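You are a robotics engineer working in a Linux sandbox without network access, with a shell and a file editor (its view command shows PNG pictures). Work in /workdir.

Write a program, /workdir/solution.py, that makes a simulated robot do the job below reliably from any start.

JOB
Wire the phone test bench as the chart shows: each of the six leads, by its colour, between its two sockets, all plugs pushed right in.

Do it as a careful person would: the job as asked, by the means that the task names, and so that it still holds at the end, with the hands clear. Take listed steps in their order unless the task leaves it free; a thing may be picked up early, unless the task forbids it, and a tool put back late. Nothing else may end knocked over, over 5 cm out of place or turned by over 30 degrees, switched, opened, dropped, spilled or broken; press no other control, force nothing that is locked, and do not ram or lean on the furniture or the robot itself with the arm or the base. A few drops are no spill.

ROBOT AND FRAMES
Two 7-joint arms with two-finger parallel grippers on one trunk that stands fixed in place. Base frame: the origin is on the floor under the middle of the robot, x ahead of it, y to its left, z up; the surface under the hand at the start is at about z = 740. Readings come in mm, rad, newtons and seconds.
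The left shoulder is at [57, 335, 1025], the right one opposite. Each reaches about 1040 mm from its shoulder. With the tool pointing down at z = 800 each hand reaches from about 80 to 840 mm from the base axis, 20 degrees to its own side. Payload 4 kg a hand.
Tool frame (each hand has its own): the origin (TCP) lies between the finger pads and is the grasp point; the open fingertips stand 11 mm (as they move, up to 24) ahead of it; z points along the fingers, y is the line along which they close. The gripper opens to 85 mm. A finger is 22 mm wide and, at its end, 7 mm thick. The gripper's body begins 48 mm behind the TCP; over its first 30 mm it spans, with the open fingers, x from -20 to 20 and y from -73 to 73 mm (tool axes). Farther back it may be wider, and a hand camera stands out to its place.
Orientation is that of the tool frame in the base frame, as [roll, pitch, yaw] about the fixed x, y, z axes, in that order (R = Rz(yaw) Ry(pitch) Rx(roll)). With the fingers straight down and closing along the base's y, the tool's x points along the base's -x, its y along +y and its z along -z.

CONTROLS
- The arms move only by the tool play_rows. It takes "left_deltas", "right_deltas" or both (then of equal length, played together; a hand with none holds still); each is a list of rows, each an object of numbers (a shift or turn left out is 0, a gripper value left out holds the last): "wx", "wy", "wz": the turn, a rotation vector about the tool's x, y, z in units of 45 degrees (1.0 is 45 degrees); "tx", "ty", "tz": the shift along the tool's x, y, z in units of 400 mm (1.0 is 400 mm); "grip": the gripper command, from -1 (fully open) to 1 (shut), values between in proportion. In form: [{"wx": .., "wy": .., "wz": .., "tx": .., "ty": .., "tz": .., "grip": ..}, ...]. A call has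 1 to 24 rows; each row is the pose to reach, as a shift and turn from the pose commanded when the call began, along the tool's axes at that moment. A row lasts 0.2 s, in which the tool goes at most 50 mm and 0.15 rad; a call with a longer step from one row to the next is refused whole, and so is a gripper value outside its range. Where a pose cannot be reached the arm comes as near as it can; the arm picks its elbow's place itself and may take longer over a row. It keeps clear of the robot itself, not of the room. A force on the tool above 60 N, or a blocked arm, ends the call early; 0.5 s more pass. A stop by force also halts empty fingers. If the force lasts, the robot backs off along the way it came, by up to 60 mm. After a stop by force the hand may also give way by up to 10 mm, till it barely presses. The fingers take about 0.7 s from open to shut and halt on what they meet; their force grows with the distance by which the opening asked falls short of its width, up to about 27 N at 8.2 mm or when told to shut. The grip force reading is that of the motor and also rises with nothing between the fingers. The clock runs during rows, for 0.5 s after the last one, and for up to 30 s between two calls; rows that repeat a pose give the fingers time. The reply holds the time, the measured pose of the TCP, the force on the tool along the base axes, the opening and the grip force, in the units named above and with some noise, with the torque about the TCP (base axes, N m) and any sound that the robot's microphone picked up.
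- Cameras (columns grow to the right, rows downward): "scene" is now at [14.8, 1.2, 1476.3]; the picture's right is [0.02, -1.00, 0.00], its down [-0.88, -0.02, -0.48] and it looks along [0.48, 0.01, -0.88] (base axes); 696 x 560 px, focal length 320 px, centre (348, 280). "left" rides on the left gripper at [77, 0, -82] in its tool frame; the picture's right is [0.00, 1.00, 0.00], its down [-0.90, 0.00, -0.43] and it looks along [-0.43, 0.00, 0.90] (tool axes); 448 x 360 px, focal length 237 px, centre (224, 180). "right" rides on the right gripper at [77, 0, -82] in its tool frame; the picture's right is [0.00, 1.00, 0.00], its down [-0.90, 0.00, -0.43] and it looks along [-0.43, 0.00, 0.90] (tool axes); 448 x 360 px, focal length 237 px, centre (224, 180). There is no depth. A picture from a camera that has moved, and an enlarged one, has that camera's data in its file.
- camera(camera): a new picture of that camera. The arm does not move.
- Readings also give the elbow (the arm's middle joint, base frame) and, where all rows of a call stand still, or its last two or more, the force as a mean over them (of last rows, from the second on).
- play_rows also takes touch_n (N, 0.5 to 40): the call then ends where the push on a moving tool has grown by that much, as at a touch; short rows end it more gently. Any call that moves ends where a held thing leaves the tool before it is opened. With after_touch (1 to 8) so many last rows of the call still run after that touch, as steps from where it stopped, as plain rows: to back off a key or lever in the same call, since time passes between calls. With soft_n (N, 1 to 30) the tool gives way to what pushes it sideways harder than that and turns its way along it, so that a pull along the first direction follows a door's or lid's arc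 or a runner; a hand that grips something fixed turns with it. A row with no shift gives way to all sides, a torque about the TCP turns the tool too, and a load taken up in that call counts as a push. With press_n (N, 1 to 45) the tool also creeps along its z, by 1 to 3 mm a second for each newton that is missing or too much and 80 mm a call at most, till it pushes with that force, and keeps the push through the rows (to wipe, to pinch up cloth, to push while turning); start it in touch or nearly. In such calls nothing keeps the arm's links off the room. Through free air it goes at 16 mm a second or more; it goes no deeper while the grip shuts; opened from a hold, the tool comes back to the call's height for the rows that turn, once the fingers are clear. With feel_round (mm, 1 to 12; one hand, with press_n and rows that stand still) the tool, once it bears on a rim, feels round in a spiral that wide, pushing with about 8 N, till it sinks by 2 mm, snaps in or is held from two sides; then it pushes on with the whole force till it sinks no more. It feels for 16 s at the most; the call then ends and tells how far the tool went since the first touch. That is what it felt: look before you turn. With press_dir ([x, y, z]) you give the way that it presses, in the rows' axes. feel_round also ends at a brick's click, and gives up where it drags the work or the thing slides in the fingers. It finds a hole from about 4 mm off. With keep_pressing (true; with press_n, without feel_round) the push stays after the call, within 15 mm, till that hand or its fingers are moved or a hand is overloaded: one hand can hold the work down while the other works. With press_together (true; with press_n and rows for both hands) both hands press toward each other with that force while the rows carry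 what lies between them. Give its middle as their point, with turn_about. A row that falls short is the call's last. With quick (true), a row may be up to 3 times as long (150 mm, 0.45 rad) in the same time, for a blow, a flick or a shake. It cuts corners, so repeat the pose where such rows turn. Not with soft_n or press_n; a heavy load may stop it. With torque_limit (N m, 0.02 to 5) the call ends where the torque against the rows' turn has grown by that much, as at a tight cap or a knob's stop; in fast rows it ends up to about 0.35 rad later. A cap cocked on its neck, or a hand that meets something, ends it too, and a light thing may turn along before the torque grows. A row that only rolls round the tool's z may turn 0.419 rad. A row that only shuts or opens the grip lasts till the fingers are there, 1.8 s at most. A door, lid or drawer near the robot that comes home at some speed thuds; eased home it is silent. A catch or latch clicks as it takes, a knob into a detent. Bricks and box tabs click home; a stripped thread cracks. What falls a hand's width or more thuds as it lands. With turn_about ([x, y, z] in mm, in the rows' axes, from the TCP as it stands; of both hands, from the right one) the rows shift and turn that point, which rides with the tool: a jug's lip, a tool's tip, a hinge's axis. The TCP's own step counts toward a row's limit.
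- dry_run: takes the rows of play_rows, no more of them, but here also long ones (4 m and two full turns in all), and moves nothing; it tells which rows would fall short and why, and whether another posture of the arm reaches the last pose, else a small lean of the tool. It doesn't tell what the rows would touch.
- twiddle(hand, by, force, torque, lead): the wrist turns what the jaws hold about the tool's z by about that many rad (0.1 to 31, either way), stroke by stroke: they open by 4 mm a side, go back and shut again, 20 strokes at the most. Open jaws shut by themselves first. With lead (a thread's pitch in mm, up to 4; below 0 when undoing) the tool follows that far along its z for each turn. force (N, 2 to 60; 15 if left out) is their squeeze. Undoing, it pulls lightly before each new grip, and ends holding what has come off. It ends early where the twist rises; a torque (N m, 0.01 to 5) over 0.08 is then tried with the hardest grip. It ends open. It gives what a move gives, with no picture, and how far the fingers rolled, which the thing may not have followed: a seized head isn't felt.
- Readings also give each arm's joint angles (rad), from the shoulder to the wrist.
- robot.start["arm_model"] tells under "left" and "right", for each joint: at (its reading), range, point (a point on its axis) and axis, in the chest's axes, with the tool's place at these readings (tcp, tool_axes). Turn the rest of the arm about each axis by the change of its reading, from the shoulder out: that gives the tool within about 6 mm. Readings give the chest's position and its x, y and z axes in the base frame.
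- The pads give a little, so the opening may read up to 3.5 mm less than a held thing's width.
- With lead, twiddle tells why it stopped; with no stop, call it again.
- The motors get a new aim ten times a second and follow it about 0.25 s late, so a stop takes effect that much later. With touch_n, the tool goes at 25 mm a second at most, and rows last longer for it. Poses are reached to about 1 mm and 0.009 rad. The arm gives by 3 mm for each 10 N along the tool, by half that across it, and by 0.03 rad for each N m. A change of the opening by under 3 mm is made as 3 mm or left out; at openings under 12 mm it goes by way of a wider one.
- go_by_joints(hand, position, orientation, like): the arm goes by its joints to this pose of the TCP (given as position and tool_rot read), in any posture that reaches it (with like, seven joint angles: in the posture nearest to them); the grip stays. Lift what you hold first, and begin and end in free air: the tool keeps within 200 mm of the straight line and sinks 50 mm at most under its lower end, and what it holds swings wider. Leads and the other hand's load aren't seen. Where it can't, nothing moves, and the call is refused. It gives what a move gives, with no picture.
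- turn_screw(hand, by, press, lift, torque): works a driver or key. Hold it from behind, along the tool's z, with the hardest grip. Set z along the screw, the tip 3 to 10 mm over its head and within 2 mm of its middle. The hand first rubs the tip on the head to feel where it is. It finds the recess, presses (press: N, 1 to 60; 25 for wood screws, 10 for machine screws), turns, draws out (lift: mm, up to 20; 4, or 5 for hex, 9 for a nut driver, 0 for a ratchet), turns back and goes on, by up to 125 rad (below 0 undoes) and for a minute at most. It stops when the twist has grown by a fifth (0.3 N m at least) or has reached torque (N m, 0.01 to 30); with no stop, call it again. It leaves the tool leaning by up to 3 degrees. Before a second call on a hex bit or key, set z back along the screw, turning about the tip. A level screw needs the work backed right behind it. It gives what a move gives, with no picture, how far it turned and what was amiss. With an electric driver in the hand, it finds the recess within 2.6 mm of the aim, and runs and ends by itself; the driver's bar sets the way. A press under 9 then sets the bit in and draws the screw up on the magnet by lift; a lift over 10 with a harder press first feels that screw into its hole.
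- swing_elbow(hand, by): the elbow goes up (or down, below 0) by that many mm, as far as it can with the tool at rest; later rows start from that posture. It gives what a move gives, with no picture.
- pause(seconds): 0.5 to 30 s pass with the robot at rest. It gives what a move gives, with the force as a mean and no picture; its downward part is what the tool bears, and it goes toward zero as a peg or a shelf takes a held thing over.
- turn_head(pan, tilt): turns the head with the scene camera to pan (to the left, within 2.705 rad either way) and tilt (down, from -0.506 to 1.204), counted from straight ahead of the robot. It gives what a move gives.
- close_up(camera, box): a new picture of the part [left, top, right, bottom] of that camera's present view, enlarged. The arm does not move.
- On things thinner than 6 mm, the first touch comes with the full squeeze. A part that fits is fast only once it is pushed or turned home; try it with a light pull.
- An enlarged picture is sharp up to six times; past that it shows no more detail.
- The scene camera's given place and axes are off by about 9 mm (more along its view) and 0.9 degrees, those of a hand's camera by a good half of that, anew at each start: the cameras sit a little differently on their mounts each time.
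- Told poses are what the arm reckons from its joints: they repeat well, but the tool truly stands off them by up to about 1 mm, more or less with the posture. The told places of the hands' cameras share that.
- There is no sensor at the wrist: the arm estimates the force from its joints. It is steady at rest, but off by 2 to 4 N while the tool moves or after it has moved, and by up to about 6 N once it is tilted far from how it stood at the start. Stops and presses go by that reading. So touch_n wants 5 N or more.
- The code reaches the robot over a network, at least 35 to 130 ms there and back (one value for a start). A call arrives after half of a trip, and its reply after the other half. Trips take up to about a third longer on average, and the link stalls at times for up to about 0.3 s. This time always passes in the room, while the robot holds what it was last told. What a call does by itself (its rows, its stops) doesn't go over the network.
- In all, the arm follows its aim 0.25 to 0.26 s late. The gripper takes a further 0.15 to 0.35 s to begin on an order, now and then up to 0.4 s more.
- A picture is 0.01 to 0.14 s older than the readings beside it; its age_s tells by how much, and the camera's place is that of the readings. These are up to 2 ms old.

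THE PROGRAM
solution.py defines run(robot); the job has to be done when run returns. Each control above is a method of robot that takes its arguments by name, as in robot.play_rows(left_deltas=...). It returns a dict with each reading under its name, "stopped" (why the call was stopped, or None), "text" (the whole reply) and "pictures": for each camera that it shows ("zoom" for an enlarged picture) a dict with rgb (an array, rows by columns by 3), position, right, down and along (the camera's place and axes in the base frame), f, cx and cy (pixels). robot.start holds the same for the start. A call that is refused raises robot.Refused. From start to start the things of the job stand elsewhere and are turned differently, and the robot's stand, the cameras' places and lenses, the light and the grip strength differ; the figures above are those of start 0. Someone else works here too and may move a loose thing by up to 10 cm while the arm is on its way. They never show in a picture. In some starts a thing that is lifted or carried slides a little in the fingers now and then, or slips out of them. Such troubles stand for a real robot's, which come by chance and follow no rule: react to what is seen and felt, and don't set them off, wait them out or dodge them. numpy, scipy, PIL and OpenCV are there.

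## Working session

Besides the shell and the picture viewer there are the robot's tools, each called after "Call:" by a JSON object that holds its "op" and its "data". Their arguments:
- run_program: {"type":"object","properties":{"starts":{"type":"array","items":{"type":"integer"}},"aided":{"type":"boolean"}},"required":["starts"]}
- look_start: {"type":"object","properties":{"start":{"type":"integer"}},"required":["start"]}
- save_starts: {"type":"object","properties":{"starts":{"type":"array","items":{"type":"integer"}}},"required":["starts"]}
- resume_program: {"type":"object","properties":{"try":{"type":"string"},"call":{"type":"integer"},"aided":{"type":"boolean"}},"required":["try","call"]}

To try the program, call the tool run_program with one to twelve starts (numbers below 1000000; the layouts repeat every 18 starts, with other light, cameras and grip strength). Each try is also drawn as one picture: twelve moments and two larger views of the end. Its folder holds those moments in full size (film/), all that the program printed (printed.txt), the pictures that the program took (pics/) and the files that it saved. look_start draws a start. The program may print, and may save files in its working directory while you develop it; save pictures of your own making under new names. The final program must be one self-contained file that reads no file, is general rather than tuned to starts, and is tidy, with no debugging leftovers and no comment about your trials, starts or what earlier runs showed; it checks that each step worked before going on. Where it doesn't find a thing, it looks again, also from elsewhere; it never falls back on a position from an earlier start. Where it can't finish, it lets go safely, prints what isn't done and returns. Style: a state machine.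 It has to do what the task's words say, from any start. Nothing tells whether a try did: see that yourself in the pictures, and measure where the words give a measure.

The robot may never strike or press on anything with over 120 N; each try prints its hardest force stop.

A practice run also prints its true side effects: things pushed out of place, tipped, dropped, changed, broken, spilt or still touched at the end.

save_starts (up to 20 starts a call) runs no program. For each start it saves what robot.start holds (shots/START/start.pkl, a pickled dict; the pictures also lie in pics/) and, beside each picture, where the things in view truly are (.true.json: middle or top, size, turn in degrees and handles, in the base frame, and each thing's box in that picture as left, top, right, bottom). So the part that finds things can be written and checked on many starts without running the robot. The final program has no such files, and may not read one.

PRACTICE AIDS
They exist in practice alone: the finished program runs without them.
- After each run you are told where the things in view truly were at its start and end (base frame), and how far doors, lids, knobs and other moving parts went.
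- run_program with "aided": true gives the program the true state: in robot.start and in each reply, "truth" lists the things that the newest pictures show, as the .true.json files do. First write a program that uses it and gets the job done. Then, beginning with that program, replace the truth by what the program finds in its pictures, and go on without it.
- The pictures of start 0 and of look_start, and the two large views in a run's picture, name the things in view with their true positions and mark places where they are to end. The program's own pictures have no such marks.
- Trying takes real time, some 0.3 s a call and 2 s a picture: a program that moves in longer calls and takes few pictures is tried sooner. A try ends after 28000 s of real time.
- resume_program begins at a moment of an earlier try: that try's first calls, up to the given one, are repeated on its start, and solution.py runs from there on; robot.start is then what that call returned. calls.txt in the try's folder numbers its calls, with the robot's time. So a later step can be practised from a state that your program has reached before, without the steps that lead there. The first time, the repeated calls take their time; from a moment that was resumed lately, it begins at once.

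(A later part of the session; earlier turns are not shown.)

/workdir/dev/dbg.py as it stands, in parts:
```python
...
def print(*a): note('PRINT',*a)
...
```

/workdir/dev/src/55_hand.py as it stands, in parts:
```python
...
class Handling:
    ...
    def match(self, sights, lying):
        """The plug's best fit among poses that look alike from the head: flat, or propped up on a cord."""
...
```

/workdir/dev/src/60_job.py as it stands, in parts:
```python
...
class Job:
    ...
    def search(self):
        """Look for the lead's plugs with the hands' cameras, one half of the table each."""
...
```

```bash
cd /workdir/dev; cat src/50_plan.py; cat src/60_job.py
```

```text
# ------------------------------------------------------------ planning a transfer

HOVER = 80.0          # how high over its grasp the hand arrives and looks
CORD_START = (-45.0, 0.0, 0.0)   # where a cord begins to bend, in its plug's frame
Transfer = namedtuple("Transfer", "cost arm plug socket lean grasp carry seat posture")


def upright_frame(plug):
    """A lying plug's frame turned so that z is its upper side, and its width in that frame."""
    shape, axis = SHAPES[plug.kind], plug.pose.R[:, 0]
    level = axes_from(axis, Z)
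    if plug.kind == "banana":
        return Pose(plug.pose.p, level), shape.width
    roll = np.degrees(np.arctan2(plug.pose.R[:, 1] @ level[:, 2], plug.pose.R[:, 1] @ level[:, 1]))
    roll = (roll + 90) % 180 - 90
    on_edge = abs(roll) > 60
    roll -= 90 * np.sign(roll) * on_edge
    return Pose(plug.pose.p, level @ turn(X, np.clip(0.5 * roll, -10, 10))), shape.height if on_edge else shape.width


def grasp_pose(frame, lean, floor):
    """The tool's pose on a plug: leaning back over the cord, the fingertips just behind the face."""
    sine, cosine = np.sin(np.radians(lean)), np.cos(np.radians(lean))
    axes = axes_from((cosine, 0, sine), (sine, 0, -cosine))
    tips = np.array([-3 - FINGER_HALF * cosine, 0, FINGER_HALF * sine - 5.5])
    pose = frame @ Pose(tips - FINGER_END * axes[:, 2], axes)
    corners = pose.at([(x, y, FINGER_END) for x in (-FINGER_HALF, FINGER_HALF) for y in (-16, 16)])
    return pose + Z * max(floor - corners[:, 2].min(), 0)


class Planner:
    """Chooses the arm, the lean of the hand and the posture for taking a plug to a socket."""

    def __init__(self, arms, room, bench, table):
        self.arms, self.room, self.bench, self.table = arms, room, bench, table
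        self.offered = {colour: [] for colour in CHART}   # where free plugs were meant to be laid before

    def carry(self, grasp, held, seat, way):
        """Poses from lifting a plug to holding it upright in front of its socket.

        Half way, the hand has made a share of its swing and leans by some degrees: the way.
        """
        lifted = grasp + Z * 50
        front = (seat + 30 * (seat.R[:, 2] + Z)) @ held.inverse()
        heading = heading_of(np.cross(Z, lifted.R[:, 1]))
        swing = (heading_of(np.cross(Z, front.R[:, 1])) - heading + 180) % 360 - 180
        middle = (lifted.p + front.p) / 2
        middle[0] = min(middle[0], self.bench.origin[0] - 75)
        middle[2] = max(lifted.p[2], front.p[2])
        return [lifted, Pose(middle, turn(Z, heading + way[0] * swing) @ turn(Y, way[1]) @ turn(X, 180)), front]

    def seats(self, plug, width, socket):
        """The plug's poses in the socket that are worth trying, each with its cost."""
        shape = SHAPES[plug.kind]
        if plug.kind == "banana":
            yaws = [(yaw, abs(yaw) / 60) for yaw in (0, -25, 25, -50, 50, -80, 80)]
        else:
            yaws = [(0, 0), (180, 2)] if width == shape.width else [(-90, 1), (90, 1)]
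        return [(Pose(self.bench.place(socket), turn(Z, yaw + self.bench.yaw) @ axes_from(-Z, -X)), cost)
                for yaw, cost in yaws]

    def options(self, plug, socket, floor, way):
        """Transfers for which the hand has room, as yet without an arm."""
        frame, width = upright_frame(plug)
        for (seat, cost), lean in product(self.seats(plug, width, socket), (45, 37, 53, 30, 61)):
            grasp = grasp_pose(frame, lean, floor)
            held = grasp.inverse() @ frame
            carry = self.carry(grasp, held, seat, way)
            seated = seat @ held.inverse()
            stations = [grasp + Z * HOVER, grasp] + carry + [seated + Z * 22, seated]
            path = stations[:1]
            for station, count in zip(stations[1:], (2, 1, 5, 5, 1, 1)):
                path += path[-1].steps_to(station, count, None)
            p, R = np.array([pose.p for pose in path]), np.array([pose.R for pose in path])
            room = min(self.room.hand_clearance(p[:3], R[:3], width + OPENING).min(),
                       self.room.hand_clearance(p[3:], R[3:], width + 6).min())
            if room > 1.5:
                cost += abs(lean - 45) / 16 + max(8 - room, 0) / 3
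                yield Transfer(cost, None, plug, socket, lean, grasp, carry, seat, None), p, R

    def best(self, plug, socket, arm=None):
        """The best transfer, or None.  A given arm is to go on from the posture it is in."""
        found, floor = [], self.table.floor_beside(plug)
        for way in ((0.5, 0), (0, 40), (1, -40), (0.5, 45), (0.5, -45)):
            found += filter(None, [self.best_by_way(plug, socket, floor, arm, way)])
            if found and found[-1].cost < 2.5:
                break
        return min(found, key=lambda transfer: transfer.cost, default=None)

    def best_by_way(self, plug, socket, floor, arm, way):
        options = list(self.options(plug, socket, floor, way))
        if not options:
            return None
        p, R = np.array([o[1] for o in options]), np.array([o[2] for o in options])
        best = None
        for candidate in [arm] if arm else self.arms:
            if arm:
                index = np.arange(len(options))
                start = arm.chain.solve(np.tile(arm.joints, (len(index), 1)), p[:, 0], R[:, 0], 8)[0]
            else:
                start, index = candidate.postures(p[:, 0], R[:, 0], 300 // len(options) + 10)
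            if not len(start):
                continue
            q, margin, room = start, np.full(len(start), 0.4), np.full(len(start), 60.0)
            for step in range(p.shape[1]):
                q, miss = candidate.chain.solve(q, p[index, step], R[index, step], 3)
                margin = np.minimum(margin, np.where(miss < 0.02, candidate.chain.margin(q), -1))
                room = np.minimum(room, candidate.body_clearance(q))
            costs = np.array([options[i][0].cost for i in index]) + 20 * (0.4 - margin) ** 2 + (60 - room) / 40
            costs += 0.3 * (start[:, 5] < 0) + 0.1 * np.abs(start - PARKING).max(1)
            costs[(margin < (0.02 if arm else 0.08)) | (room < 10)] = np.inf
            i = costs.argmin()
            if costs[i] < (best.cost if best else np.inf):
                best = options[index[i]][0]._replace(cost=float(costs[i]), arm=candidate, posture=start[i])
        return best

    def stays_handy(self, free, socket, cord_starts):
        """Whether a lead's free plug can still be taken to the socket once its other end has gone this way.

        A cord that is nearly taut also swings the plug round, to point away from the other end.
        """
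        frame, length = upright_frame(free)[0], CHART[free.colour].length
        for start in cord_starts:
            away = (frame.p - start) * (1, 1, 0)
            reach = np.sqrt(max(length ** 2 - (start[2] - frame.p[2]) ** 2, 0))
            if np.linalg.norm(away) > reach:
                frame = Pose(frame.p - away + reach * unit(away), axes_from(away, Z))
        frames = [Pose(frame.p, turn(Z, slew) @ frame.R) for slew in (-8, 8)]
        if np.linalg.norm(away) > 0.75 * reach:
            frames.append(Pose(frame.p, axes_from(unit(away) - 0.25 * X, Z)))
        note('  free', frame.p - self.bench.origin, [round(heading_of(f.R[:, 0])) for f in frames], [bool(self.best(free._replace(pose=f), socket)) for f in frames])  #DBG
        return all(self.best(free._replace(pose=frame), socket) for frame in frames)

    def laying_spots(self, socket, side):
        """Over which spots to let a lead hang, so that its free plug can be taken afterwards; the best first.

        The cord arches to the side that it came from, so the plug comes to lie a little
        farther round to that side, as far from the socket as the cord lets it.
        """
        colour, other, spots, second_best = COLOUR_OF[socket], OTHER_END[socket], [], []
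        length, foot = CHART[colour].length, self.bench.origin + (0, SOCKETS[socket].y, 5)
        for angle, sign in product(range(6, 82, 5), (-1, 1)):
            axes = turn(Z, 180 - sign * angle)
            frame = Pose(foot + (length - SOCKETS[socket].z) * axes[:, 0], axes)
            x, y, _ = frame.p - self.bench.origin
            if TABLE_EDGE + max(45, length / 8) < x < -110 and abs(y) < 440:
                used = sum(np.linalg.norm(frame.p - place) < 30 for place in self.offered[colour])
                cost = (abs(x + 160) / 40 + 4 * (side * sign < 0) + 2 * used + max(37 - angle, 0) / 8
                        + self.table.clutter(colour, frame, (-45, 15), 25) / 150)
                spots.append((cost, frame, sign))
        for _, frame, sign in sorted(spots, key=lambda spot: spot[0])[:16]:
            askew = [Pose(frame.p + 15 * X, frame.R @ turn(Z, sign * slew)) for slew in (-8, 24)]
            handy = [self.best(Plug(colour, SOCKETS[other].kind, pose, 1.0), other) for pose in askew]
            spot = foot + 0.85 * length * turn(Z, sign * 1800 / length) @ frame.R[:, 0]
            if all(handy):
                self.offered[colour].append(frame.p)
                yield spot
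            elif any(handy):
                second_best.append((frame.p, spot))
        for place, spot in second_best:
            self.offered[colour].append(place)
            yield spot

    def pinches(self, colour, plugs):
        """Upright poses of a hand in which it can pinch a lead's cord, the best first."""
        found = []
        for piece, flip in product(self.table.cord_pieces(colour), (0, 180)):
            pose = Pose(np.r_[piece.p[:2], self.bench.origin[2] + FINGER_END + 0.8], turn(Z, flip) @ piece.R @ DOWN)
            room = self.room.hand_clearance(pose.p, pose.R, 4 + OPENING)
            from_plug = min((np.linalg.norm(plug.pose.p - piece.p) for plug in plugs), default=70)
            if room > 2 and from_plug > 45:
                found.append((max(12 - room, 0) / 3 + abs(from_plug - 70) / 40
                              + self.table.clutter(colour, piece, (-12, 12), 17) / 20, pose))
        return [pose for _, pose in sorted(found, key=lambda pinch: pinch[0])]


# ---------------------------------------------------------------------- the job

# Leads that lie close to the instruments come first, while no plugs stand in the hand's way.
RANKS = {"red": 0.0, "yellow": 0.2, "white": 0.4, "blue": 0.6, "green": 0.8, "black": 3.0}
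LAST = "earth point"   # begun here, the short earth lead leaves its other plug close to the supply
PATIENCE = 20   # how many setbacks and false starts a lead is given
HEAD_POSES = ((0.0, 0.95), (0.15, 0.8), (-0.15, 1.1))


class Job:
    """The state machine: each state does its step and returns the next state."""

    def __init__(self, robot):
        self.robot, self.room, self.cameras = robot, Room(), Cameras(robot)
        self.arms = [Arm(robot, name, self.room, self.cameras) for name in ("left", "right")]
        self.arms[0].other, self.arms[1].other = self.arms[1], self.arms[0]
        self.bench = self.table = self.planner = None
        self.plugged = {}            # socket: the Handling that put its plug in
        self.tries = Counter()       # socket: how often in a row a plug has been brought to it
        self.doubts = Counter()      # socket: how often in a row its plug has not looked home
        self.felt_home = set()       # sockets whose plugs were doubted, and pushed again
        self.plugs = {}              # colour: the lead's loose plugs, as last seen
        self.covered = {}            # colour: how many other leads lie across that one
        self.colour = self.handling = None
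        self.setbacks = Counter()
        self.false_starts = Counter()   # how often a first plug had to come out of a socket again
        self.awkward = []            # where plugs lay that gave trouble

    def run(self, state):
        while state:
            try:
                state = state()
            except Exception as trouble:   # a failed step, a refused call or a picture that makes no sense
                print(trouble)
                if not isinstance(trouble, Trouble): note(_tb.format_exc())  #DBG
                note('TROUBLE', trouble, len(self.robot.log))  #DBG
                self.setbacks[self.colour] += 1
                state = self.recover if self.setbacks[self.colour] < PATIENCE + 3 else None
        self.finish()

    def sockets_of(self, colour, plugged):
        return [name for name in CHART[colour].sockets if (name in self.plugged) == plugged]

    def park(self):
        for arm in self.arms:
            arm.park()

    # ---- finding things and deciding

    def survey(self):
        """Find the bench, and calibrate the three cameras on its sockets."""
        self.park()
        pan, tilt = HEAD_POSES[self.setbacks[None] % len(HEAD_POSES)]
        self.robot.turn_head(pan=pan, tilt=tilt)
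        self.bench = Bench(self.cameras)
        self.bench.survey_from_head()
        self.room.furnish(self.bench.origin, self.plugged)
        for arm in self.arms:
            self.bench.survey_from_hand(arm)
            arm.park()
        note('bench', self.bench.origin, self.bench.misfit)  #DBG
        self.table = Table(self.cameras, self.bench)
        self.planner = Planner(self.arms, self.room, self.bench, self.table)
        return self.inspect

    def inspect(self):
        """See how the leads lie now, and choose the next one: a begun one, or else one that lies on top."""
        self.park()
        self.handling = None
        self.room.furnish(self.bench.origin, self.plugged)
        waiting = [colour for colour, lead in CHART.items() if self.sockets_of(colour, False)
                   and self.setbacks[colour] + sum(self.false_starts[name] for name in lead.sockets) < PATIENCE]
        if not waiting:
            return self.verify
        self.table.look()
        self.plugs = {colour: self.table.loose_plugs(colour, self.plugged) for colour in waiting}
        note('plugs', {c: [(p.pose.p - self.bench.origin).round().tolist() + [round(heading_of(p.pose.R[:, 0])), round(p.score, 2)] for p in P] for c, P in self.plugs.items() if self.sockets_of(c, True)})  #DBG
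        cords = {colour: self.table.trace(colour, [plug.pose.at(-2, 0, 0) for plug in plugs])
                 for colour, plugs in self.plugs.items() if len(plugs) == 2}
        self.covered = {colour: sum(self.table.lies_on(other, colour, cords) for other in set(cords) - {colour})
                        if colour in cords else 0 for colour in waiting}
        self.colour = min(waiting, key=lambda colour: RANKS[colour] + 4 * self.covered[colour]
                          + self.setbacks[colour] ** 0.5 - 14 * len(self.sockets_of(colour, True)))
        return self.choose if self.plugs[self.colour] else self.search

    def search(self):
        """Look for the lead's plugs with the hands' cameras, one half of the table each."""
        for arm in self.arms:
            eye, axes = self.bench.origin + (-150, 220 * arm.side, 420), turn(Y, 5) @ DOWN @ arm.mount.R
            views = [Pose(eye, turn(Z, yaw) @ axes) @ arm.mount.inverse() for yaw in (0, 30, -30)]
            if not self.plugs[self.colour] and any(arm.reach(view) for view in views):
                self.table.look(arm.name)
                self.plugs[self.colour] = self.table.loose_plugs(self.colour, self.plugged)
                note('  search', arm.name, [(p.pose.p - self.bench.origin).round().tolist() + [round(heading_of(p.pose.R[:, 0])), round(p.score, 2)] for p in self.plugs[self.colour]], len(self.robot.log))  #DBG
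                arm.park()
        self.table.look()
        return self.choose

    def choose(self):
        """Choose a plug and its socket.  Where no plug can be taken, the lead has to be moved."""
        plugs, sockets = self.plugs[self.colour], self.sockets_of(self.colour, False)
        best, least = None, np.inf
        for plug, socket in product(plugs, sockets):
            troubles = sum(np.linalg.norm(plug.pose.p - place) < 25 for place in self.awkward)
            transfer = self.planner.best(plug, socket) if troubles < 2 and plug.kind == SOCKETS[socket].kind else None
            if transfer:
                crossed = any((other.pose.p[1] - plug.pose.p[1]) * (SOCKETS[name].y - SOCKETS[socket].y) < 0
                              for other in plugs for name in sockets)
                cost = transfer.cost + 3 * crossed + 2 * (troubles + self.false_starts[socket] + (socket == LAST))
                if cost < least:
                    best, least = transfer, cost
        if best is None:
            self.awkward.clear()
            return self.tug if len(sockets) == 2 else self.unplug
        note('==', best.plug.colour, best.socket, best.arm.name, best.lean, round(best.cost, 1), best.plug.pose.p - self.bench.origin, round(heading_of(best.plug.pose.R[:, 0])), 'floor', round(self.table.floor_beside(best.plug) - self.bench.origin[2], 1), 'call', len(self.robot.log), self.robot.clock)  #DBG
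        self.handling = Handling(best, self.planner)
        self.plugs[self.colour] = [plug for plug in plugs if plug is not best.plug]
        return self.pick

    # ---- one plug

    def pick(self):
        """Measure the plug from close by and grip it, from another posture if that is needed."""
        handling = self.handling
        handling.arm.travel(handling.transfer.posture)
        handling.measure()
        transfer = self.planner.best(handling.plug, handling.socket, handling.arm)
        if transfer is None:
            handling.arm.park()
            transfer = self.planner.best(handling.plug, handling.socket)
            note('  replanned', transfer and (transfer.arm.name, transfer.lean, transfer.cost))  #DBG
            if transfer is None:
                self.awkward.append(handling.plug.pose.p)
                raise Trouble(f"the {self.colour} plug lies awkwardly")
            handling = self.handling = Handling(transfer, self.planner)
            handling.arm.travel(transfer.posture)
        handling.grip(transfer)
        return self.carry

    def carry(self):
        """Bring the plug to its socket.  A first plug must leave the other one free, and where it can be taken."""
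        handling = self.handling
        other = OTHER_END[handling.socket]
        handy = other in self.plugged or not self.covered[self.colour] and any(
            self.planner.stays_handy(free, other, handling.cord_starts()) for free in self.plugs[self.colour])
        handling.carry()
        return self.insert if handy else self.lay_out

    def lay_out(self):
        socket = self.handling.socket
        side = sum(plug.pose.p[1] - self.bench.place(socket)[1] for plug in self.plugs[self.colour])
        self.handling.lay_out(self.planner.laying_spots(socket, side))
        return self.insert

    def insert(self):
        """Plug in.  A cord close by the socket is stepped over or pushed aside, by turns."""
        handling, socket = self.handling, self.handling.socket
        self.tries[socket] += 1
        low, high = sorted(SOCKETS[name].y for name in CHART[self.colour].sockets)
        if OTHER_END[socket] in self.plugged and any(low < spanned.y < high and spanned.kind == "banana"
                                                     for name, spanned in SOCKETS.items() if name not in self.plugged):
            handling.arch_cord()
        clutter = self.table.clutter(self.colour, Pose(handling.seat.p, np.eye(3)), (-20, 8), 10)
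        may_trap_cord = handling.plug.kind == "banana" and clutter > 20
        note('  crowd', round(clutter), self.tries[socket])  #DBG
        if may_trap_cord == self.tries[socket] % 2:
            handling.step_over()
        handling.line_up()
        handling.feel_rim()
        handling.find_hole()
        handling.push_home()
        if (handling.height > 2 or handling.sprang > 0.8) and self.tries[socket] < 4:   # something is caught under it
            note('  caught', len(self.robot.log))  #DBG
            handling.pull_out()
            return self.insert
        del self.tries[socket]
        self.felt_home.clear()
        self.awkward.clear()
        return self.release

    def release(self):
        self.plugged[self.handling.socket] = self.handling
        del self.doubts[self.handling.socket]
        self.handling.let_go()
        return self.inspect

    # ---- putting things right

    def tug(self):
        """Pinch the cord of a lead whose plugs cannot be taken, and draw it to the open table."""
        self.setbacks[self.colour] += 1
        for pose in self.planner.pinches(self.colour, self.plugs[self.colour])[:16]:
            arm = self.arms[int(pose.p[1] < 0)]
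            arm.other.park()
            behind = pose.p[0] - self.bench.origin[0]
            goal = pose + X * (-170 - behind if behind > -120 else 60)
            stations = [pose, pose + 30 * Z, goal + 30 * Z, goal + 3 * Z]
            if arm.reach(pose + 150 * Z) and arm.can_follow([pose + 80 * Z] + stations, 4 + OPENING):
                note('== tug', self.colour, arm.name, pose.p - self.bench.origin, round(heading_of(pose.R[:, 0])), 'call', len(self.robot.log), self.robot.clock)  #DBG
                arm.move(pose + 15 * Z, stride=15, gap=4 + OPENING, rest=2)
                arm.play(arm.rows_through([pose], 3, 0.1) + [pose], touch_n=7)
                arm.set_gap(0)
                note('  pinched', arm.gap)  #DBG
                if arm.gap < 0.8:
                    raise Trouble(f"the fingers missed the {self.colour} cord")
                arm.move(*stations[1:], stride=8, touch_n=SNAG)
                arm.set_gap(4 + OPENING)
                arm.withdraw()
                return self.inspect
        raise Trouble(f"the {self.colour} lead cannot be taken anywhere")

    def take_again(self, socket):
        self.colour, self.handling = COLOUR_OF[socket], self.plugged[socket]
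        self.handling.regrip()
        del self.plugged[socket]
        self.room.furnish(self.bench.origin, self.plugged)
        self.handling.check_hold()

    def unplug(self):
        """Take a lead's first plug out again to lay out the other one; every third time, begin the lead anew."""
        note('== unplug', self.colour, 'call', len(self.robot.log), self.robot.clock)  #DBG
        socket = self.sockets_of(self.colour, True)[0]
        self.take_again(socket)
        self.handling.pull_out()
        self.false_starts[socket] += 1
        return self.recover if self.plugs[self.colour] and self.false_starts[socket] % 3 == 0 else self.lay_out

    def verify(self):
        """Look at every plug once more.  One that does not look home is gripped and pushed again."""
        whole = self.cameras.whole("scene")
        for socket, handling in list(self.plugged.items()):
            if socket in self.felt_home or self.doubts[socket] == 3:
                continue
            picture = self.cameras.enlarge("scene", whole, cube_round(self.bench.place(socket) + 15 * Z, 30))
            gap = handling.gap_seen(Sight(picture, COLOUR_OF[socket], self.cameras.gain["scene"]))
            if gap is None:
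                del self.plugged[socket]
                return self.inspect
            if gap > 2.5:
                note('== doubt', socket, 'call', len(self.robot.log), self.robot.clock)  #DBG
                self.doubts[socket] += 1
                self.take_again(socket)
                handling.push(19)
                if handling.height > 2:
                    handling.push_home()
                self.felt_home.add(socket)
                return self.release
            del self.doubts[socket]
        return None

    def recover(self):
        """Put down what is held, open the fingers and get the hands out from among the cords."""
        handling = self.handling
        if handling and handling.let_go_at is None:
            self.awkward.append(handling.plug.pose.p)
            handling.put_back()
        self.handling = None
        for arm in self.arms:
            if not arm.parked:
                arm.set_gap(max(arm.gap, 26))
                arm.withdraw()
        return self.inspect if self.planner else self.survey

    def finish(self):
        """Leave the hands open and clear, and say what is not done."""
        for arm in self.arms:
            try:
                if not arm.parked:
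                    arm.set_gap(30)
                    arm.withdraw()
                    arm.park()
            except (Trouble, self.robot.Refused) as trouble:
                print(trouble)
        undone = [f"{COLOUR_OF[name]} lead in {name}" for name in SOCKETS
                  if name not in self.plugged or self.doubts[name]]
        print("Not done: " + "; ".join(undone) if undone else "All twelve plugs are in.")


def run(robot):
    job = Job(robot)
    job.run(job.survey)
```

```bash
cd /workdir/dev; cat src/40_plugs.py; cat sub.py; cat dbg.py
```

```text
# --------------------------------------------------------------- seeing the plugs

# Colours as they look once the table top is balanced to TABLE_PAINT.
PAINTS = {
    "green": [(68, 157, 86), (25, 75, 32)],
    "red": [(211, 68, 62), (120, 30, 26)],
    "white": [(250, 245, 236), (170, 163, 152)],
    "yellow": [(226, 186, 53), (150, 118, 26)],
    "blue": [(69, 112, 199), (36, 58, 108)],
    "black": [(63, 62, 61), (25, 24, 23)],
    "room": [TABLE_PAINT, (100, 81, 57), (116, 152, 128), (148, 177, 197), (105, 89, 153), (215, 125, 50)],
}


def likenesses(image, gain):
    """For each lead, how much each pixel has its colour rather than any other (0 to 1)."""
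    def features(rgb):
        r, g, b = np.moveaxis(np.log(np.float32(rgb) + 5), -1, 0)
        return np.stack([r - g, b - g, 0.1 * (r + g + b)], -1)

    seen = features(image * np.float32(gain))
    apart = {name: np.sqrt(np.min([((seen - f) ** 2).sum(-1) for f in features(paints)], axis=0))
             for name, paints in PAINTS.items()}
    result = {}
    for colour in CHART:
        other = np.min([d for name, d in apart.items() if name != colour], axis=0)
        result[colour] = np.clip(2 * other / (other + apart[colour] + 0.02) - 0.5, 0, 1)
    return result


def plug_parts(kind):
    """The corners of a plug's three convex parts: body, metal tip and neck."""
    def ring(x, width, height, bevel):
        w, h = width / 2, height / 2
        return [(x, sy * y, sz * z) for y, z in ((w, h - bevel), (w - bevel, h)) for sy in (-1, 1) for sz in (-1, 1)]

    s = SHAPES[kind]
    taper, narrowing, rounding = (3.0, 1.7, 0.29) if kind == "banana" else (1.5, 1.3, 0.05)
    body = [p for x, less in ((0, 1.5), (-0.75, 0), (0.75 - s.length, 0), (-s.length, 1.5))
            for p in ring(x, s.width - less, s.height - less, s.bevel)]
    tip = [p for x, less in ((0, 0), (s.pin - taper, 0), (s.pin, narrowing))
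           for p in ring(x, s.pin_width - less, s.pin_height - less, rounding * (s.pin_height - less))]
    return np.array(body), np.array(tip), np.array(ring(-s.length, 7, 7, 2) + ring(-s.length - NECK, 5, 5, 1.5))


def beyond_hull(points, corners):
    """How far points of a plane lie outside the convex hull of the corners (inside: below 0)."""
    hull = cv2.convexHull(np.float32(corners))[:, 0]
    normals = np.float32(unit((np.roll(hull, -1, 0) - hull)[:, ::-1] * (1, -1)))
    return (np.tensordot(normals, np.float32(points), (1, -1)).T - (normals * hull).sum(1)).T.max(0)


class Sight:
    """One picture, made ready for fitting a plug of one colour."""

    def __init__(self, picture, colour, gain):
        self.picture = picture
        self.tones = cv2.GaussianBlur(np.sqrt(picture.rgb.astype(np.float32)), (0, 0), 0.8)
        self.likeness = likenesses(self.tones ** 2, gain)[colour]

    def outline(self, pose, parts):
        """Points of the body's and the tip's outline: in the plug's frame, their normals, their part."""
        pixels = [self.picture.project(pose.at(part)) for part in parts]
        spacing = 1.3 / self.picture.mm_per_pixel(pose.p)
        found = []
        for index in (0, 1):
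            order = cv2.convexHull(np.float32(pixels[index]), returnPoints=False)[:, 0]
            along = pixels[index][np.roll(order, -1)] - pixels[index][order]
            counts = np.round(np.linalg.norm(along, axis=1) / spacing).astype(int)
            edge = np.repeat(np.arange(len(order)), counts)
            share = ((np.arange(len(edge)) - (np.cumsum(counts) - counts)[edge] + 0.5) / counts[edge])[:, None]
            points = (1 - share) * parts[index][order[edge]] + share * parts[index][np.roll(order, -1)[edge]]
            normals = unit(along[edge][:, ::-1] * (1, -1))
            beyond = self.picture.project(pose.at(points)) + 0.3 * spacing * normals
            keep = np.all((beyond > 3) & (beyond < self.picture.size - 3), axis=1)
            for cover in pixels[:index] + pixels[index + 1:]:
                keep &= beyond_hull(beyond, cover) > 0
            found.append((points[keep], normals[keep], np.full(keep.sum(), index)))
        return [np.concatenate(column) for column in zip(*found)]

    def edges(self, pose, parts, reach):
        """How far outward (mm) the edge is seen from each outline point, how clearly, and the slopes."""
        points, normals, part = self.outline(pose, parts)
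        scale = self.picture.mm_per_pixel(pose.p)
        step = max(0.5 * scale, reach / 24)
        offsets = np.arange(-round(reach / step) - 5, round(reach / step) + 6) * step
        lines = self.picture.project(pose.at(points))[:, None] + normals[:, None] * offsets[:, None] / scale
        if not len(lines):
            return np.zeros(0), np.zeros(0), np.zeros((0, 6)), part
        tones, likeness = sample(self.tones, lines), sample(self.likeness, lines)
        change = np.linalg.norm(tones[:, 6:-4] - tones[:, 4:-6], axis=-1) / min(2 * step / scale, 3)
        inside, outside = likeness[:, :-10], likeness[:, 10:]
        fitting = np.where(part[:, None] == 0, (0.1 + inside) * (1.1 - outside), 0.6)
        strength = np.sqrt(change) * fitting * np.exp(-0.5 * (offsets[5:-5] / (0.7 * reach)) ** 2)
        near = np.abs(np.arange(change.shape[1]) - strength.argmax(1)[:, None]) <= 3
        peak = np.maximum(change * near - 0.6 * (change * near).max(1, keepdims=True), 0) + 1e-9 * near
        clear = np.minimum(strength.max(1) / 0.45, 1)

        camera = self.picture.pose
        local = (pose.at(points) - camera.p) @ camera.R
        across = np.column_stack([normals, -(normals * local[:, :2]).sum(1) / local[:, 2]]) @ camera.R.T @ pose.R
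        return peak @ offsets[5:-5] / peak.sum(1), clear, np.hstack([across, np.cross(points, across)]), part


def slide_seen(sight, kind, pose, roll):
    """How far a plug has slid along its axis: to where its body's ends and its tip show best."""
    shape, body = SHAPES[kind], plug_parts(kind)[0] @ turn(X, roll).T
    xs, slides = np.arange(-shape.length - 10, shape.pin + 14, 0.25), np.arange(-8, 12, 0.25)

    def steps(half_width, height):
        strip = pose.at(level_grid(np.array([xs[0], -half_width, height]), (np.ptp(xs), 2 * half_width), 0.25))
        slopes = ndimage.gaussian_filter1d(sight.picture.sample(strip, sight.tones), 1.5, axis=0, order=1)
        return np.minimum(np.linalg.norm(slopes, axis=-1), 0.35).mean(1)

    top, tip = steps(0.7 * body[:, 1].max(), body[:, 2].max() - 0.7), steps(1.0, 0.0)
    shown = sum(np.interp(slides + x, xs, strip) for x, strip in ((0, top), (-shape.length, top), (shape.pin, tip)))
    return slides[np.argmax(shown - 0.012 * np.abs(slides))]


def side_seen(sight, kind, pose):
    """How far to its side a held plug is: to the line that mirrors it and the fingers best."""
    shape, step = SHAPES[kind], 0.125
    strip = level_grid(np.array([4 - shape.length, -16, 0]), (shape.length + shape.pin - 8, 32), step)[::8]
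    slopes = ndimage.gaussian_filter1d(sight.picture.sample(pose.at(strip), sight.tones), 2.0, axis=1, order=1)
    edges = np.minimum(np.linalg.norm(slopes, axis=-1), 0.12)
    mirrored = sum(np.convolve(row, row) for row in edges - edges.mean(1, keepdims=True))
    sides = np.arange(len(mirrored)) * step / 2 - 16
    return sides[np.argmax(np.where(np.abs(sides) < 5, mirrored, -np.inf))]


def tip_seen(sight, kind, pose, roll):
    """How far to the side of that line the plug's tip is: to where both its edges show best."""
    half, step = (plug_parts(kind)[1] @ turn(X, roll).T)[:, 1].max(), 0.1
    strip = level_grid(np.array([1.5, -10, 0]), (SHAPES[kind].pin - 3.5, 20), step)
    slopes = ndimage.gaussian_filter1d(sight.picture.sample(pose.at(strip), sight.tones), 2.0, axis=1, order=1)
    edges = np.minimum(np.linalg.norm(slopes, axis=-1), 0.15).mean(0)
    ys, sides = strip[0, :, 1], np.arange(-2.5, 2.5, step)
    shown = ndimage.gaussian_filter1d(np.interp(sides - half, ys, edges) * np.interp(sides + half, ys, edges), 2)
    return sides[np.argmax(shown)]


def is_reversed(sights, kind, pose):
    """Whether more of the lead's colour shows at the tip's end of a plug than at the cord's end."""
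    def colour_at(x):
        strip = pose.at(level_grid(np.array([x - 1.5, -3, 0]), (3, 6), 0.5))
        return np.mean([cv2.blur(sight.picture.sample(strip, sight.likeness), (4, 1)).max(1) for sight in sights])

    return np.mean([colour_at(x) - colour_at(-SHAPES[kind].length - x) for x in (6, 12.5)]) > 0.2


def fit_plug(sights, kind, guess, spread, reaches, roll=0.0):
    """Fit a plug's outline to the pictures.

    The spread tells how far it may be from the guess: along its three axes (mm)
    and about them (degrees).  The plug is rolled by some degrees within its frame.
    Returns the pose, and the share of the body's outline that is found again in
    the pictures.
    """
    parts, pose = [part @ turn(X, roll).T for part in plug_parts(kind)], guess
    stiffness = np.diag(1 / np.r_[spread[:3], np.radians(spread[3:])] ** 2)
    for reach in reaches:
        found, clear, slopes, part = (np.concatenate(c) for c in zip(*[s.edges(pose, parts, reach) for s in sights]))
        if len(found) < 8:
            return guess, 0.0
        away = guess.inverse() @ pose
        drift, step = np.r_[away.p, rotation_vector(away.R)], np.zeros(6)
        for tolerance in (0.5, 0.3, 0.2, 0.15):
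            weights = clear / (1 + ((found - slopes @ step) / (tolerance * reach)) ** 2) ** 2 / (0.5 * reach) ** 2
            step = np.linalg.solve(slopes.T * weights @ slopes + stiffness,
                                   slopes.T @ (weights * found) - stiffness @ drift)
        pose = pose @ Pose(step[:3], Rotation.from_rotvec(step[3:]).as_matrix())
    agrees = clear * np.exp(-0.5 * ((found - slopes @ step) / (0.35 * reach)) ** 2)
    return pose, float(agrees[part == 0].sum() / max((part == 0).sum(), 8))
def sub(f,a,b):
    f='/workdir/dev/src/'+f; s=open(f).read(); assert s.count(a)==1,(f,s.count(a),a); open(f,'w').write(s.replace(a,b))
def between(f,a,z,b):
    f='/workdir/dev/src/'+f; s=open(f).read(); i=s.index(a); j=s.index(z,i+1) if z else len(s); open(f,'w').write(s[:i]+b+s[j:])


# ---- development only
import pickle as _pickle, time as _time, traceback as _tb
np.set_printoptions(precision=2, suppress=True, linewidth=200)
class Logged:
    def __init__(s, robot):
        s._r = robot; s.start = robot.start; s.Refused = robot.Refused; s.log = []; s.clock = 0; s.t0=_time.time()
    def __getattr__(s, name):
        f = getattr(s._r, name)
        def call(**k):
            try: r = f(**k)
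            except s.Refused as e:
                s.log.append((name, k, 'REFUSED ' + str(e))); print('   refused', name, e); raise
            s.clock = r.get('clock', s.clock)
            rr = dict(r)
            if 'pictures' in rr:
                rr['pictures'] = {c: dict(p, rgb=cv2.imencode('.png', np.asarray(p['rgb']))[1]) for c, p in rr['pictures'].items()}
            s.log.append((name, k, rr))
            if name=='camera' and k.get('camera')=='scene' and r.get('truth'):
                try:
                    T=r['truth']; T=T['things'] if isinstance(T,dict) else T
                    note('  standing',len(s.log),[(t['name'][:3],round(t['centre'][1]),t['centre'][2],t.get('foot_top_z')) for t in sorted(T,key=lambda t:-t['centre'][1]) if 'plug' in t['name'] and t['centre'][2]>775])
                except Exception as e: note('  standing?',e,str(r['truth'])[:300])
            if r.get('stopped'): print('   stopped', len(s.log), name, r['stopped'])
            return r
        return call
    def save(s, **extra):
        _pickle.dump(dict(start=s.start, log=s.log, **extra), open('log.pkl', 'wb'))
import builtins as _b
_logf = open('notes.txt', 'w')
def note(*a): _b.print(*a, file=_logf); _logf.flush()
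def rel(a,b):
    d=a.inverse()@b; return np.r_[d.p,np.degrees(rotation_vector(d.R))]
def print(*a): note('PRINT',*a)
def run(robot):
    robot=Logged(robot); job=None
    try:
        job=Job(robot); job.run(job.survey); note('END',len(job.plugged),robot.clock,round(_time.time()-robot.t0),'cpu',round(_time.process_time()))
    except Exception: note(_tb.format_exc())
    finally:
        robot.save(origin=job.bench.origin,error=job.cameras.error,yaw=job.bench.yaw,offsets=job.bench.offsets,gain=job.cameras.gain)
```

```bash
cd /workdir/dev; ls ../runs | tail -14; grep -n -A60 "== green supply earth" ../runs/027_start67/notes.txt | cut -c1-170 | head -90
```

```text
026_start80
026_start86
027_start43
027_start55
027_start58
027_start67
027_start68
027_start69
027_start70
027_start72
027_start73
027_start74
027_start77
027_start80
266:== green supply earth left 45 1.2 [-180.87   64.16    5.5 ] -95 floor 4.4 call 525 939.1
267-  fine [-181.12   63.16    4.06] [-0.01 -0.08  1.  ] 0.77 moved [-0.25 -0.99 -1.44] flat 4.17124171006833 0.77
268-  grip 45 1.2 10.8 [ 1.12 -0.02  0.  ] 0.95 None [ 2.08  0.   36.76]
269-  free [-158.64  352.37    5.5 ] [78, 94, 152] [True, True, True]
270-  hold [1.  1.1 0. ] 1.2 10.8 [-0.3  0.4 -2.8]
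271-  crowd 0 1
272-  hold [-0.25  0.05  0.  ] 1.4 10.8 [-1.9  1.1 -0.8]
273-  socket [0.82 0.42 0.  ] 0.96
274-  rim 0.14 [-1.2 -0.2  1.5]
275-  poke 4.0 3.07 [-0.6  1.7  0.9]
276-  poke 6.5 4.63 [-1.7  1.   3.1]
277-  found 0 0.0 -0.8
278-  push 1.0 [-5.55 -0.45 -0.19] [-0.6  0.3  7.6] False
279-  push -0.5 [-5.15 -0.28 -0.8 ] [-0.6  0.4  9.9] False
280-  push -2.0 [-4.9   0.02 -0.96] [ 0.   0.5 11. ] False
281-  push -3.5 [-4.57  0.1  -1.24] [-1.   0.4 13. ] False
282-  push -5.0 [-4.62  0.17 -1.5 ] [-1.6  0.3 14.5] False
283-  push -6.5 [-4.5   0.2  -1.78] [-3.2  0.6 17.2] False
284-  push -8.0 [-4.3   0.3  -1.99] [-2.6  0.8 18.7] False
285-  push -9.5 [-3.15 -0.04 -1.95] [-2.2  1.2 18.6] False
286-  push -11.0 [-1.65  0.11 -2.35] [-1.9  1.2 19.4] False
287-  eased 1.32 -0.33
288-  hold [-2.75  0.    0.  ] 1.4 10.8 [2.8 1.3 1.2]
289-  wiggle Y -4 3.9 [-0.9  0.8 16.4] False
290-  wiggle Y 0 1.0 [-0.7 -0.9 11.6] False
291-  wiggle X 18 0.8 [-0.2  1.7 17.6] False
292-  wiggle X 0 0.8 [-0.7  0.6 16.1] True
293-  wiggle Y 4 -0.2 [-2.9  1.4 14.6] True
294-  push -4.2 [-0.82  0.27 -1.59] [ 1.5 -1.1  9.4] True
295-  push -5.7 [-0.9   0.34 -1.67] [ 0.7 -0.7 12.1] True
296-  push -7.2 [-0.8   0.34 -1.67] [ 0.3 -0.6 13.7] True
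297-  push -8.7 [-0.82  0.34 -1.59] [-0.9 -0.6 16.9] True
298-  push -10.2 [-0.82  0.29 -1.6 ] [-1.4 -0.3 18.5] True
299-  push -11.7 [-0.87  0.35 -1.65] [-2.7 -0.2 21.5] True
300-  eased 0.85 -0.02
301-  short
302-  wiggle Y -4 1.8 [-4.1 -0.1 19.4] True
303-  wiggle Y 0 0.8 [-1.3  0.8 14.3] True
304-  wiggle X 18 0.9 [ 0.5  1.7 18.1] True
305-  wiggle X 0 0.8 [-2.  -0.1 16.4] True
306-  wiggle Y 4 -0.2 [ 0.3  1.  12.1] True
307-  push -4.2 [-0.78  0.04 -1.74] [ 2.6 -1.1  8.3] True
308-  push -5.7 [-0.8   0.04 -1.67] [ 2.  -0.7 11.2] True
309-  push -7.2 [-0.85  0.04 -1.72] [ 1.5 -0.5 12.9] True
310-  push -8.7 [-0.9   0.02 -1.77] [ 0.3 -0.3 16. ] True
311-  push -10.2 [-0.8  -0.08 -1.67] [-0.4 -0.2 17.6] True
312-  push -11.7 [-0.85 -0.01 -1.72] [-1.5  0.1 20.6] True
313-  eased 0.88 0.02
314-  withdraw [-0.71 -0.    0.71] None [-0.8 -1.2 -0.2]
315-  standing 591 [('gre', 245, 816.0, [789.0, 843.0]), ('red', 169, 815.0, [788.0, 841.0]), ('whi', 128, 817.0, [795.0, 839.0]), ('red', 39, 797.0, [770.0, 823.0]), ('w
316-plugs {'green': [[-126.0, 381.0, 5.0, 165, 0.88]]}
317-== green earth point left 30 2.9 [-126.09  380.86    5.5 ] 165 floor 0.8 call 594 1049.0
318-  fine [-127.15  381.35    4.66] [-0.07  0.09  0.99] 0.75 moved [-1.06  0.49 -0.84] flat 5.744271615797402 0.62
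319-  grip 30 2.7 11.2 [-0.86 -0.54 -0.  ] 0.91 None [10.95 -0.   30.48]
320-  hold [1.   1.02 0.  ] 1.5 11.2 [ 0.2 -0.1 -1.1]
321-  crowd 0 1
322-  hold [0.   0.08 0.  ] 1.5 11.2 [-2.1  0.6  1.2]
323-  socket [0.27 0.41 0.  ] 0.69
324-  rim -0.3 [-1.4 -1.2 -0.6]
325-  poke 4.0 3.9 [ 0.3 -1.   2.4]
326-  poke 6.5 4.96 [-1.1 -1.3  5.1]
```

```bash
cd /workdir/dev; cat > t61.py <<'E'
import sys,re,glob,numpy as np
rows=[]
for run in sys.argv[1:]:
  for f in sorted(glob.glob(f'../runs/{run}_*/notes.txt')):
    L=open(f).read().split('\n'); cur=None; P=None
    for l in L:
        if l.startswith('== '):
            m=re.match(r'== (\w+) (\w+ \w+) (left|right) (\d+)',l); cur=m.groups() if m else None
        if l.startswith('  found'): P=[]; off=float(l.split()[-1])
        elif l.startswith('  push') and P is not None:
            v=[float(x) for x in re.findall(r'-?\d+\.?\d*(?:e-?\d+)?',l)]
            P.append(v+['True' in l])
        elif l.startswith('  eased') and P is not None and cur:
            P=np.array(P,float); s=P[:,7].argmax() if P[:,7].any() else -1
            rows.append((f[8:19],cur[1],int(cur[3]),s>=0,P[s,6],-P[s,1],P[s,2],P[s,3],P[s,4],P[s,5],off,len(P))); P=None
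for kind in ('ban','usb'):
    R=[r for r in rows if (('usb' in r[1] or 'tester' in r[1])==(kind=='usb'))]
    for ok in (True,False):
        A=np.array([r[4:] for r in R if r[3]==ok])
        print(kind,ok,len(A),'F,h,y,z,fx,fy,off,n mean',A.mean(0).round(2),'sd',A.std(0).round(2))
    for lean in (30,37,45,53,61):
        A=np.array([(r[3],r[4],r[7],r[8]) for r in R if r[2]==lean],float)
        if len(A): print('  lean',lean,len(A),A.mean(0).round(2))
    A=np.array([(r[7],r[3],r[4],r[8]) for r in R],float)
    for a,b in ((-9,-2.5),(-2.5,-2),(-2,-1.5),(-1.5,-1),(-1,-.5),(-.5,0),(0,9)):
        m=(A[:,0]>=a)&(A[:,0]<b)
        if m.any(): print('  z',a,b,m.sum(),A[m,1:].mean(0).round(2))
    A=np.array([(r[10],r[3],r[4],r[7]) for r in R],float)
    for a,b in ((-9,-1.5),(-1.5,-1),(-1,-.5),(-.5,0),(0,.5),(.5,1),(1,9)):
        m=(A[:,0]>=a)&(A[:,0]<b)
        if m.any(): print('  off',a,b,m.sum(),A[m,1:].mean(0).round(2))
E
python3 t61.py 025 026 027
```

```text
ban True 88 F,h,y,z,fx,fy,off,n mean [ 1.173e+01 -7.000e-02  1.000e-02 -1.900e-01 -9.600e-01  2.300e-01
 -9.200e-01  7.420e+00] sd [2.1  0.49 0.3  0.38 1.27 1.5  0.91 1.24]
ban False 9 F,h,y,z,fx,fy,off,n mean [18.41  5.57  0.17 -1.24 -3.31  0.52 -0.2   5.44] sd [1.66 2.37 0.36 0.89 1.66 2.24 1.09 2.87]
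  lean 30 7 [ 0.86 12.43 -0.25 -1.49]
  lean 37 17 [ 0.94 12.43 -0.35 -0.75]
  lean 45 65 [ 0.92 12.22 -0.29 -1.11]
  lean 53 5 [ 0.8  14.68 -0.2  -2.44]
  lean 61 3 [ 0.67 10.47 -0.09 -2.37]
  z -9 -2.5 1 [ 0.  16.1  0.8]
  z -2.5 -2 1 [ 0.  19.4 -1.9]
  z -1.5 -1 8 [ 0.62 14.88 -1.39]
  z -1 -0.5 11 [ 0.82 14.25 -1.79]
  z -0.5 0 37 [ 0.95 11.89 -1.39]
  z 0 9 39 [ 1.   11.45 -0.8 ]
  off -9 -1.5 19 [ 0.95 12.16 -0.2 ]
  off -1.5 -1 20 [ 9.500e-01  1.218e+01 -1.000e-02]
  off -1 -0.5 23 [ 0.87 12.92 -0.38]
  off -0.5 0 21 [ 0.95 12.11 -0.34]
  off 0 0.5 6 [ 1.   11.2  -0.13]
  off 0.5 1 4 [ 0.75 12.72 -1.4 ]
  off 1 9 4 [ 0.5  13.32 -0.34]
usb True 43 F,h,y,z,fx,fy,off,n mean [12.12 -0.22 -0.03 -0.2  -1.4  -0.68 -0.53  7.58] sd [1.84 0.33 0.24 0.36 1.23 1.93 1.08 1.78]
usb False 11 F,h,y,z,fx,fy,off,n mean [ 1.96e+01  4.21e+00 -1.00e-02 -5.70e-01 -3.60e+00 -1.30e-01 -6.50e-01
  6.36e+00] sd [1.57 1.09 0.25 1.01 0.87 3.08 1.34 2.23]
  lean 30 5 [ 0.8  14.12 -0.29 -2.4 ]
  lean 37 3 [ 0.67 12.43 -0.15 -1.9 ]
  lean 45 27 [ 0.81 13.88 -0.49 -1.74]
  lean 53 7 [ 1.   11.61 -0.1  -0.46]
  lean 61 12 [ 0.67 14.41  0.06 -2.64]
  z -9 -2.5 1 [ 0.  20.4 -1.8]
  z -2 -1.5 2 [ 0.5  18.3  -2.05]
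  z -1.5 -1 1 [ 1.  14.2 -1.4]
  z -1 -0.5 4 [ 0.75 14.42 -1.92]
  z -0.5 0 30 [ 0.8  13.53 -1.77]
  z 0 9 16 [ 0.88 12.62 -1.96]
  off -9 -1.5 8 [ 0.62 15.14 -0.55]
  off -1.5 -1 6 [ 0.83 14.62 -0.34]
  off -1 -0.5 8 [ 0.88 12.81 -0.3 ]
  off -0.5 0 14 [ 0.86 12.76 -0.28]
  off 0 0.5 12 [ 0.83 12.98 -0.06]
  off 0.5 1 1 [ 1.   11.5   0.16]
  off 1 9 5 [ 0.6  15.94 -0.32]
```

```bash
cd /workdir/dev; grep -E "^==|TROUBLE|fine|grip " ../runs/027_start77/notes.txt | grep -n "" | sed -n '/== blue/,$p' | cut -c1-150 | head -60; python3 - <<'E'
import glob,re,numpy as np,collections
G=collections.defaultdict(list)
for f in glob.glob('../runs/02[0-7]_*/notes.txt'):
    for l in open(f):
        if l.startswith('== '): w=l.split(); k='c' if 'phone usb' in l else 'a' if ('usb' in l or 'tester' in l) else 'b'
        if l.startswith('  grip '): G[k].append(float(l.split()[3]))
        m=re.search(r'TROUBLE the fingers stand ([\d.]+) mm',l)
        if m: G[k+'rej'].append((f[8:19],float(m.group(1))))
for k,v in G.items():
    print(k, sorted(collections.Counter(np.round(np.array(v)*2)/2).items()) if len(k)==1 else v)
E
```

```text
14:== blue tester out right 53 2.6 [-51.64 -11.93   4.45] 60 floor 0.8 call 241 419.4
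15:  fine [-51.72 -11.5    4.18] [-0.02  0.03  1.  ] 0.89 moved [-0.08  0.43 -0.27] flat 4.198253838257756 0.85
16:  grip 53 2.6 16.0 [-0.01  0.47 -0.  ] 0.9 None [ 1.22  0.   34.69]
17:== unplug blue call 288 526.1
18:  regrip 16.0
19:== blue phone usb right 61 3.0 [-208.62 -312.21    4.45] -150 floor 4.4 call 330 617.5
20:  fine [-209.86 -309.3     9.28] [0.07 0.03 1.  ] 0.68 moved [-1.24  2.91  4.83] flat 4.649286767167837 0.23
21:TROUBLE the blue plug lies awkwardly 339
22:== unplug blue call 343 637.2
23:  regrip 16.0
24:== blue phone usb right 61 3.0 [-216.63 -315.21    4.45] -150 floor 4.4 call 385 738.5
25:  fine [-218.33 -311.7     9.86] [0.06 0.03 1.  ] 0.62 moved [-1.7   3.51  5.41] flat 4.589090323573259 0.21
26:TROUBLE the blue plug lies awkwardly 394
27:== unplug blue call 398 758.4
28:  regrip 16.0
29:== blue phone usb right 61 3.1 [-220.36 -321.08    4.45] -140 floor 4.4 call 423 816.4
30:  fine [-220.52 -320.96    6.57] [-0.07  0.99 -0.09] 0.55 moved [-0.16  0.12  2.12] flat 6.396187750468243 0.54
31:TROUBLE the fingers stand 12.8 mm apart on a plug of 8.9 mm 434
32:== blue phone usb right 61 3.1 [-217.75 -325.68    4.45] -130 floor 0.8 call 442 848.9
33:  fine [-219.21 -322.71   10.1 ] [ 0.04 -0.09  0.99] 0.76 moved [-1.45  2.97  5.65] flat 4.651497370131892 0.35
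34:  grip 61 3.6 13.2 [-0.62 -0.55  0.  ] 0.71 None [ 0.46 -0.   32.8 ]
35:== blue tester out left 45 1.4 [-122.71 -156.13    4.45] -115 floor 0.8 call 487 939.5
36:  fine [-125.86 -154.45    8.85] [-0.02  0.94  0.34] 0.77 moved [-3.15  1.69  4.4 ] flat 8.21633422416221 0.75
37:  grip 45 2.6 9.2 [ 0.34 -0.73 -0.  ] 0.86 None [ 5.52 -0.   33.21]
38:TROUBLE the blue plug does not meet its socket 527
39:== blue tester out left 45 1.4 [-122.55 -153.31    4.45] -130 floor 0.8 call 540 1045.8
40:  fine [-124.38 -153.04    6.81] [-0.    0.49  0.87] 0.85 moved [-1.82  0.28  2.36] flat 6.760782473123641 0.85
41:TROUBLE the fingers stand 18.4 mm apart on a plug of 16.0 mm 551
42:== unplug blue call 559 1074.8
43:  regrip 13.2
44:== blue tester out left 45 1.4 [-146.2  -155.73    4.45] -140 floor 0.8 call 597 1153.8
45:  fine [-149.15 -155.63    7.4 ] [-0.01  0.48  0.88] 0.91 moved [-2.96  0.1   2.95] flat 7.372448182947778 0.89
46:TROUBLE the fingers stand 18.0 mm apart on a plug of 16.0 mm 608
47:== blue tester out left 45 1.4 [-146.2  -156.73    4.45] -140 floor 0.8 call 616 1184.5
48:  fine [-148.2  -156.49    7.42] [-0.03  0.52  0.85] 0.85 moved [-2.    0.24  2.97] flat 7.004317419095628 0.69
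49:TROUBLE the fingers stand 18.4 mm apart on a plug of 16.0 mm 627
50:== unplug blue call 635 1213.7
51:  regrip 12.8
52:== blue tester out left 30 2.4 [-120.43 -129.83    4.45] -150 floor 0.8 call 673 1293.3
53:  fine [-123.71 -129.5     7.16] [-0.    0.48  0.88] 0.89 moved [-3.27  0.33  2.71] flat 6.853094019728815 0.89
54:TROUBLE the fingers stand 18.0 mm apart on a plug of 16.0 mm 684
55:== blue tester out left 30 2.4 [-121.43 -130.83    4.45] -150 floor 0.8 call 692 1323.5
56:  fine [-123.61 -130.21    6.92] [-0.    0.49  0.87] 0.89 moved [-2.18  0.62  2.47] flat 6.8775328697448685 0.89
57:TROUBLE the fingers stand 18.4 mm apart on a plug of 16.0 mm 703
58:== unplug blue call 711 1353.7
59:  regrip 12.8
60:== blue phone usb right 61 2.8 [-224.6  -302.31    4.45] 160 floor 4.4 call 733 1396.5
61:  fine [-227.12 -300.07    6.66] [-0.26 -0.35  0.9 ] 0.68 moved [-2.52  2.24  2.21] flat 4.863382028396359 0.23
62:  grip 61 2.4 13.2 [-0.84  0.22 -0.  ] 0.85 None [-1.28 -0.   34.76]
63:== blue tester out left 45 1.4 [-146.2  -153.72    4.45] -140 floor 0.8 call 783 1494.4
64:  fine [-148.76 -153.82    7.23] [-0.01  0.48  0.88] 0.91 moved [-2.57 -0.09  2.78] flat 7.129761454742834 0.9
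65:TROUBLE the fingers stand 18.0 mm apart on a plug of 16.0 mm 794
66:== blue tester out left 45 1.4 [-146.2  -154.73    4.45] -140 floor 0.8 call 802 1522.8
67:  fine [-148.5  -155.03    6.67] [-0.    0.47  0.88] 0.83 moved [-2.31 -0.3   2.22] flat 6.617868751421497 0.82
68:TROUBLE the fingers stand 18.4 mm apart on a plug of 16.0 mm 813
69:== unplug blue call 821 1551.8
70:  regrip 13.2
71:== blue tester out left 30 2.4 [-119.43 -127.82    4.45] -150 floor 0.8 call 866 1641.4
72:  fine [-121.98 -127.59    6.98] [0.   0.48 0.88] 0.9 moved [-2.55  0.23  2.53] flat 6.894560133259347 0.9
73:TROUBLE the fingers stand 18.0 mm apart on a plug of 16.0 mm 877
b [(np.float64(10.5), 37), (np.float64(11.0), 456), (np.float64(11.5), 20), (np.float64(12.0), 1), (np.float64(12.5), 25), (np.float64(13.0), 58)]
a [(np.float64(8.5), 2), (np.float64(9.0), 7), (np.float64(9.5), 1), (np.float64(16.0), 174), (np.float64(16.5), 33), (np.float64(17.0), 1)]
c [(np.float64(9.0), 3), (np.float64(9.5), 1), (np.float64(12.5), 3), (np.float64(13.0), 57), (np.float64(13.5), 18)]
arej [('023_start49', 17.7), ('027_start77', 18.4), ('027_start77', 18.0), ('027_start77', 18.4), ('027_start77', 18.0), ('027_start77', 18.4), ('027_start77', 18.0), ('027_start77', 18.4), ('027_start77', 18.0), ('027_start73', 9.2), ('021_start41', 0.0), ('027_start67', 17.6), ('027_start67', 18.4), ('023_start77', 18.4), ('023_start77', 18.4), ('023_start77', 18.0), ('023_start77', 18.0), ('026_start67', 17.6)]
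crej [('027_start77', 12.8)]
brej [('020_start28', 4.8)]
```

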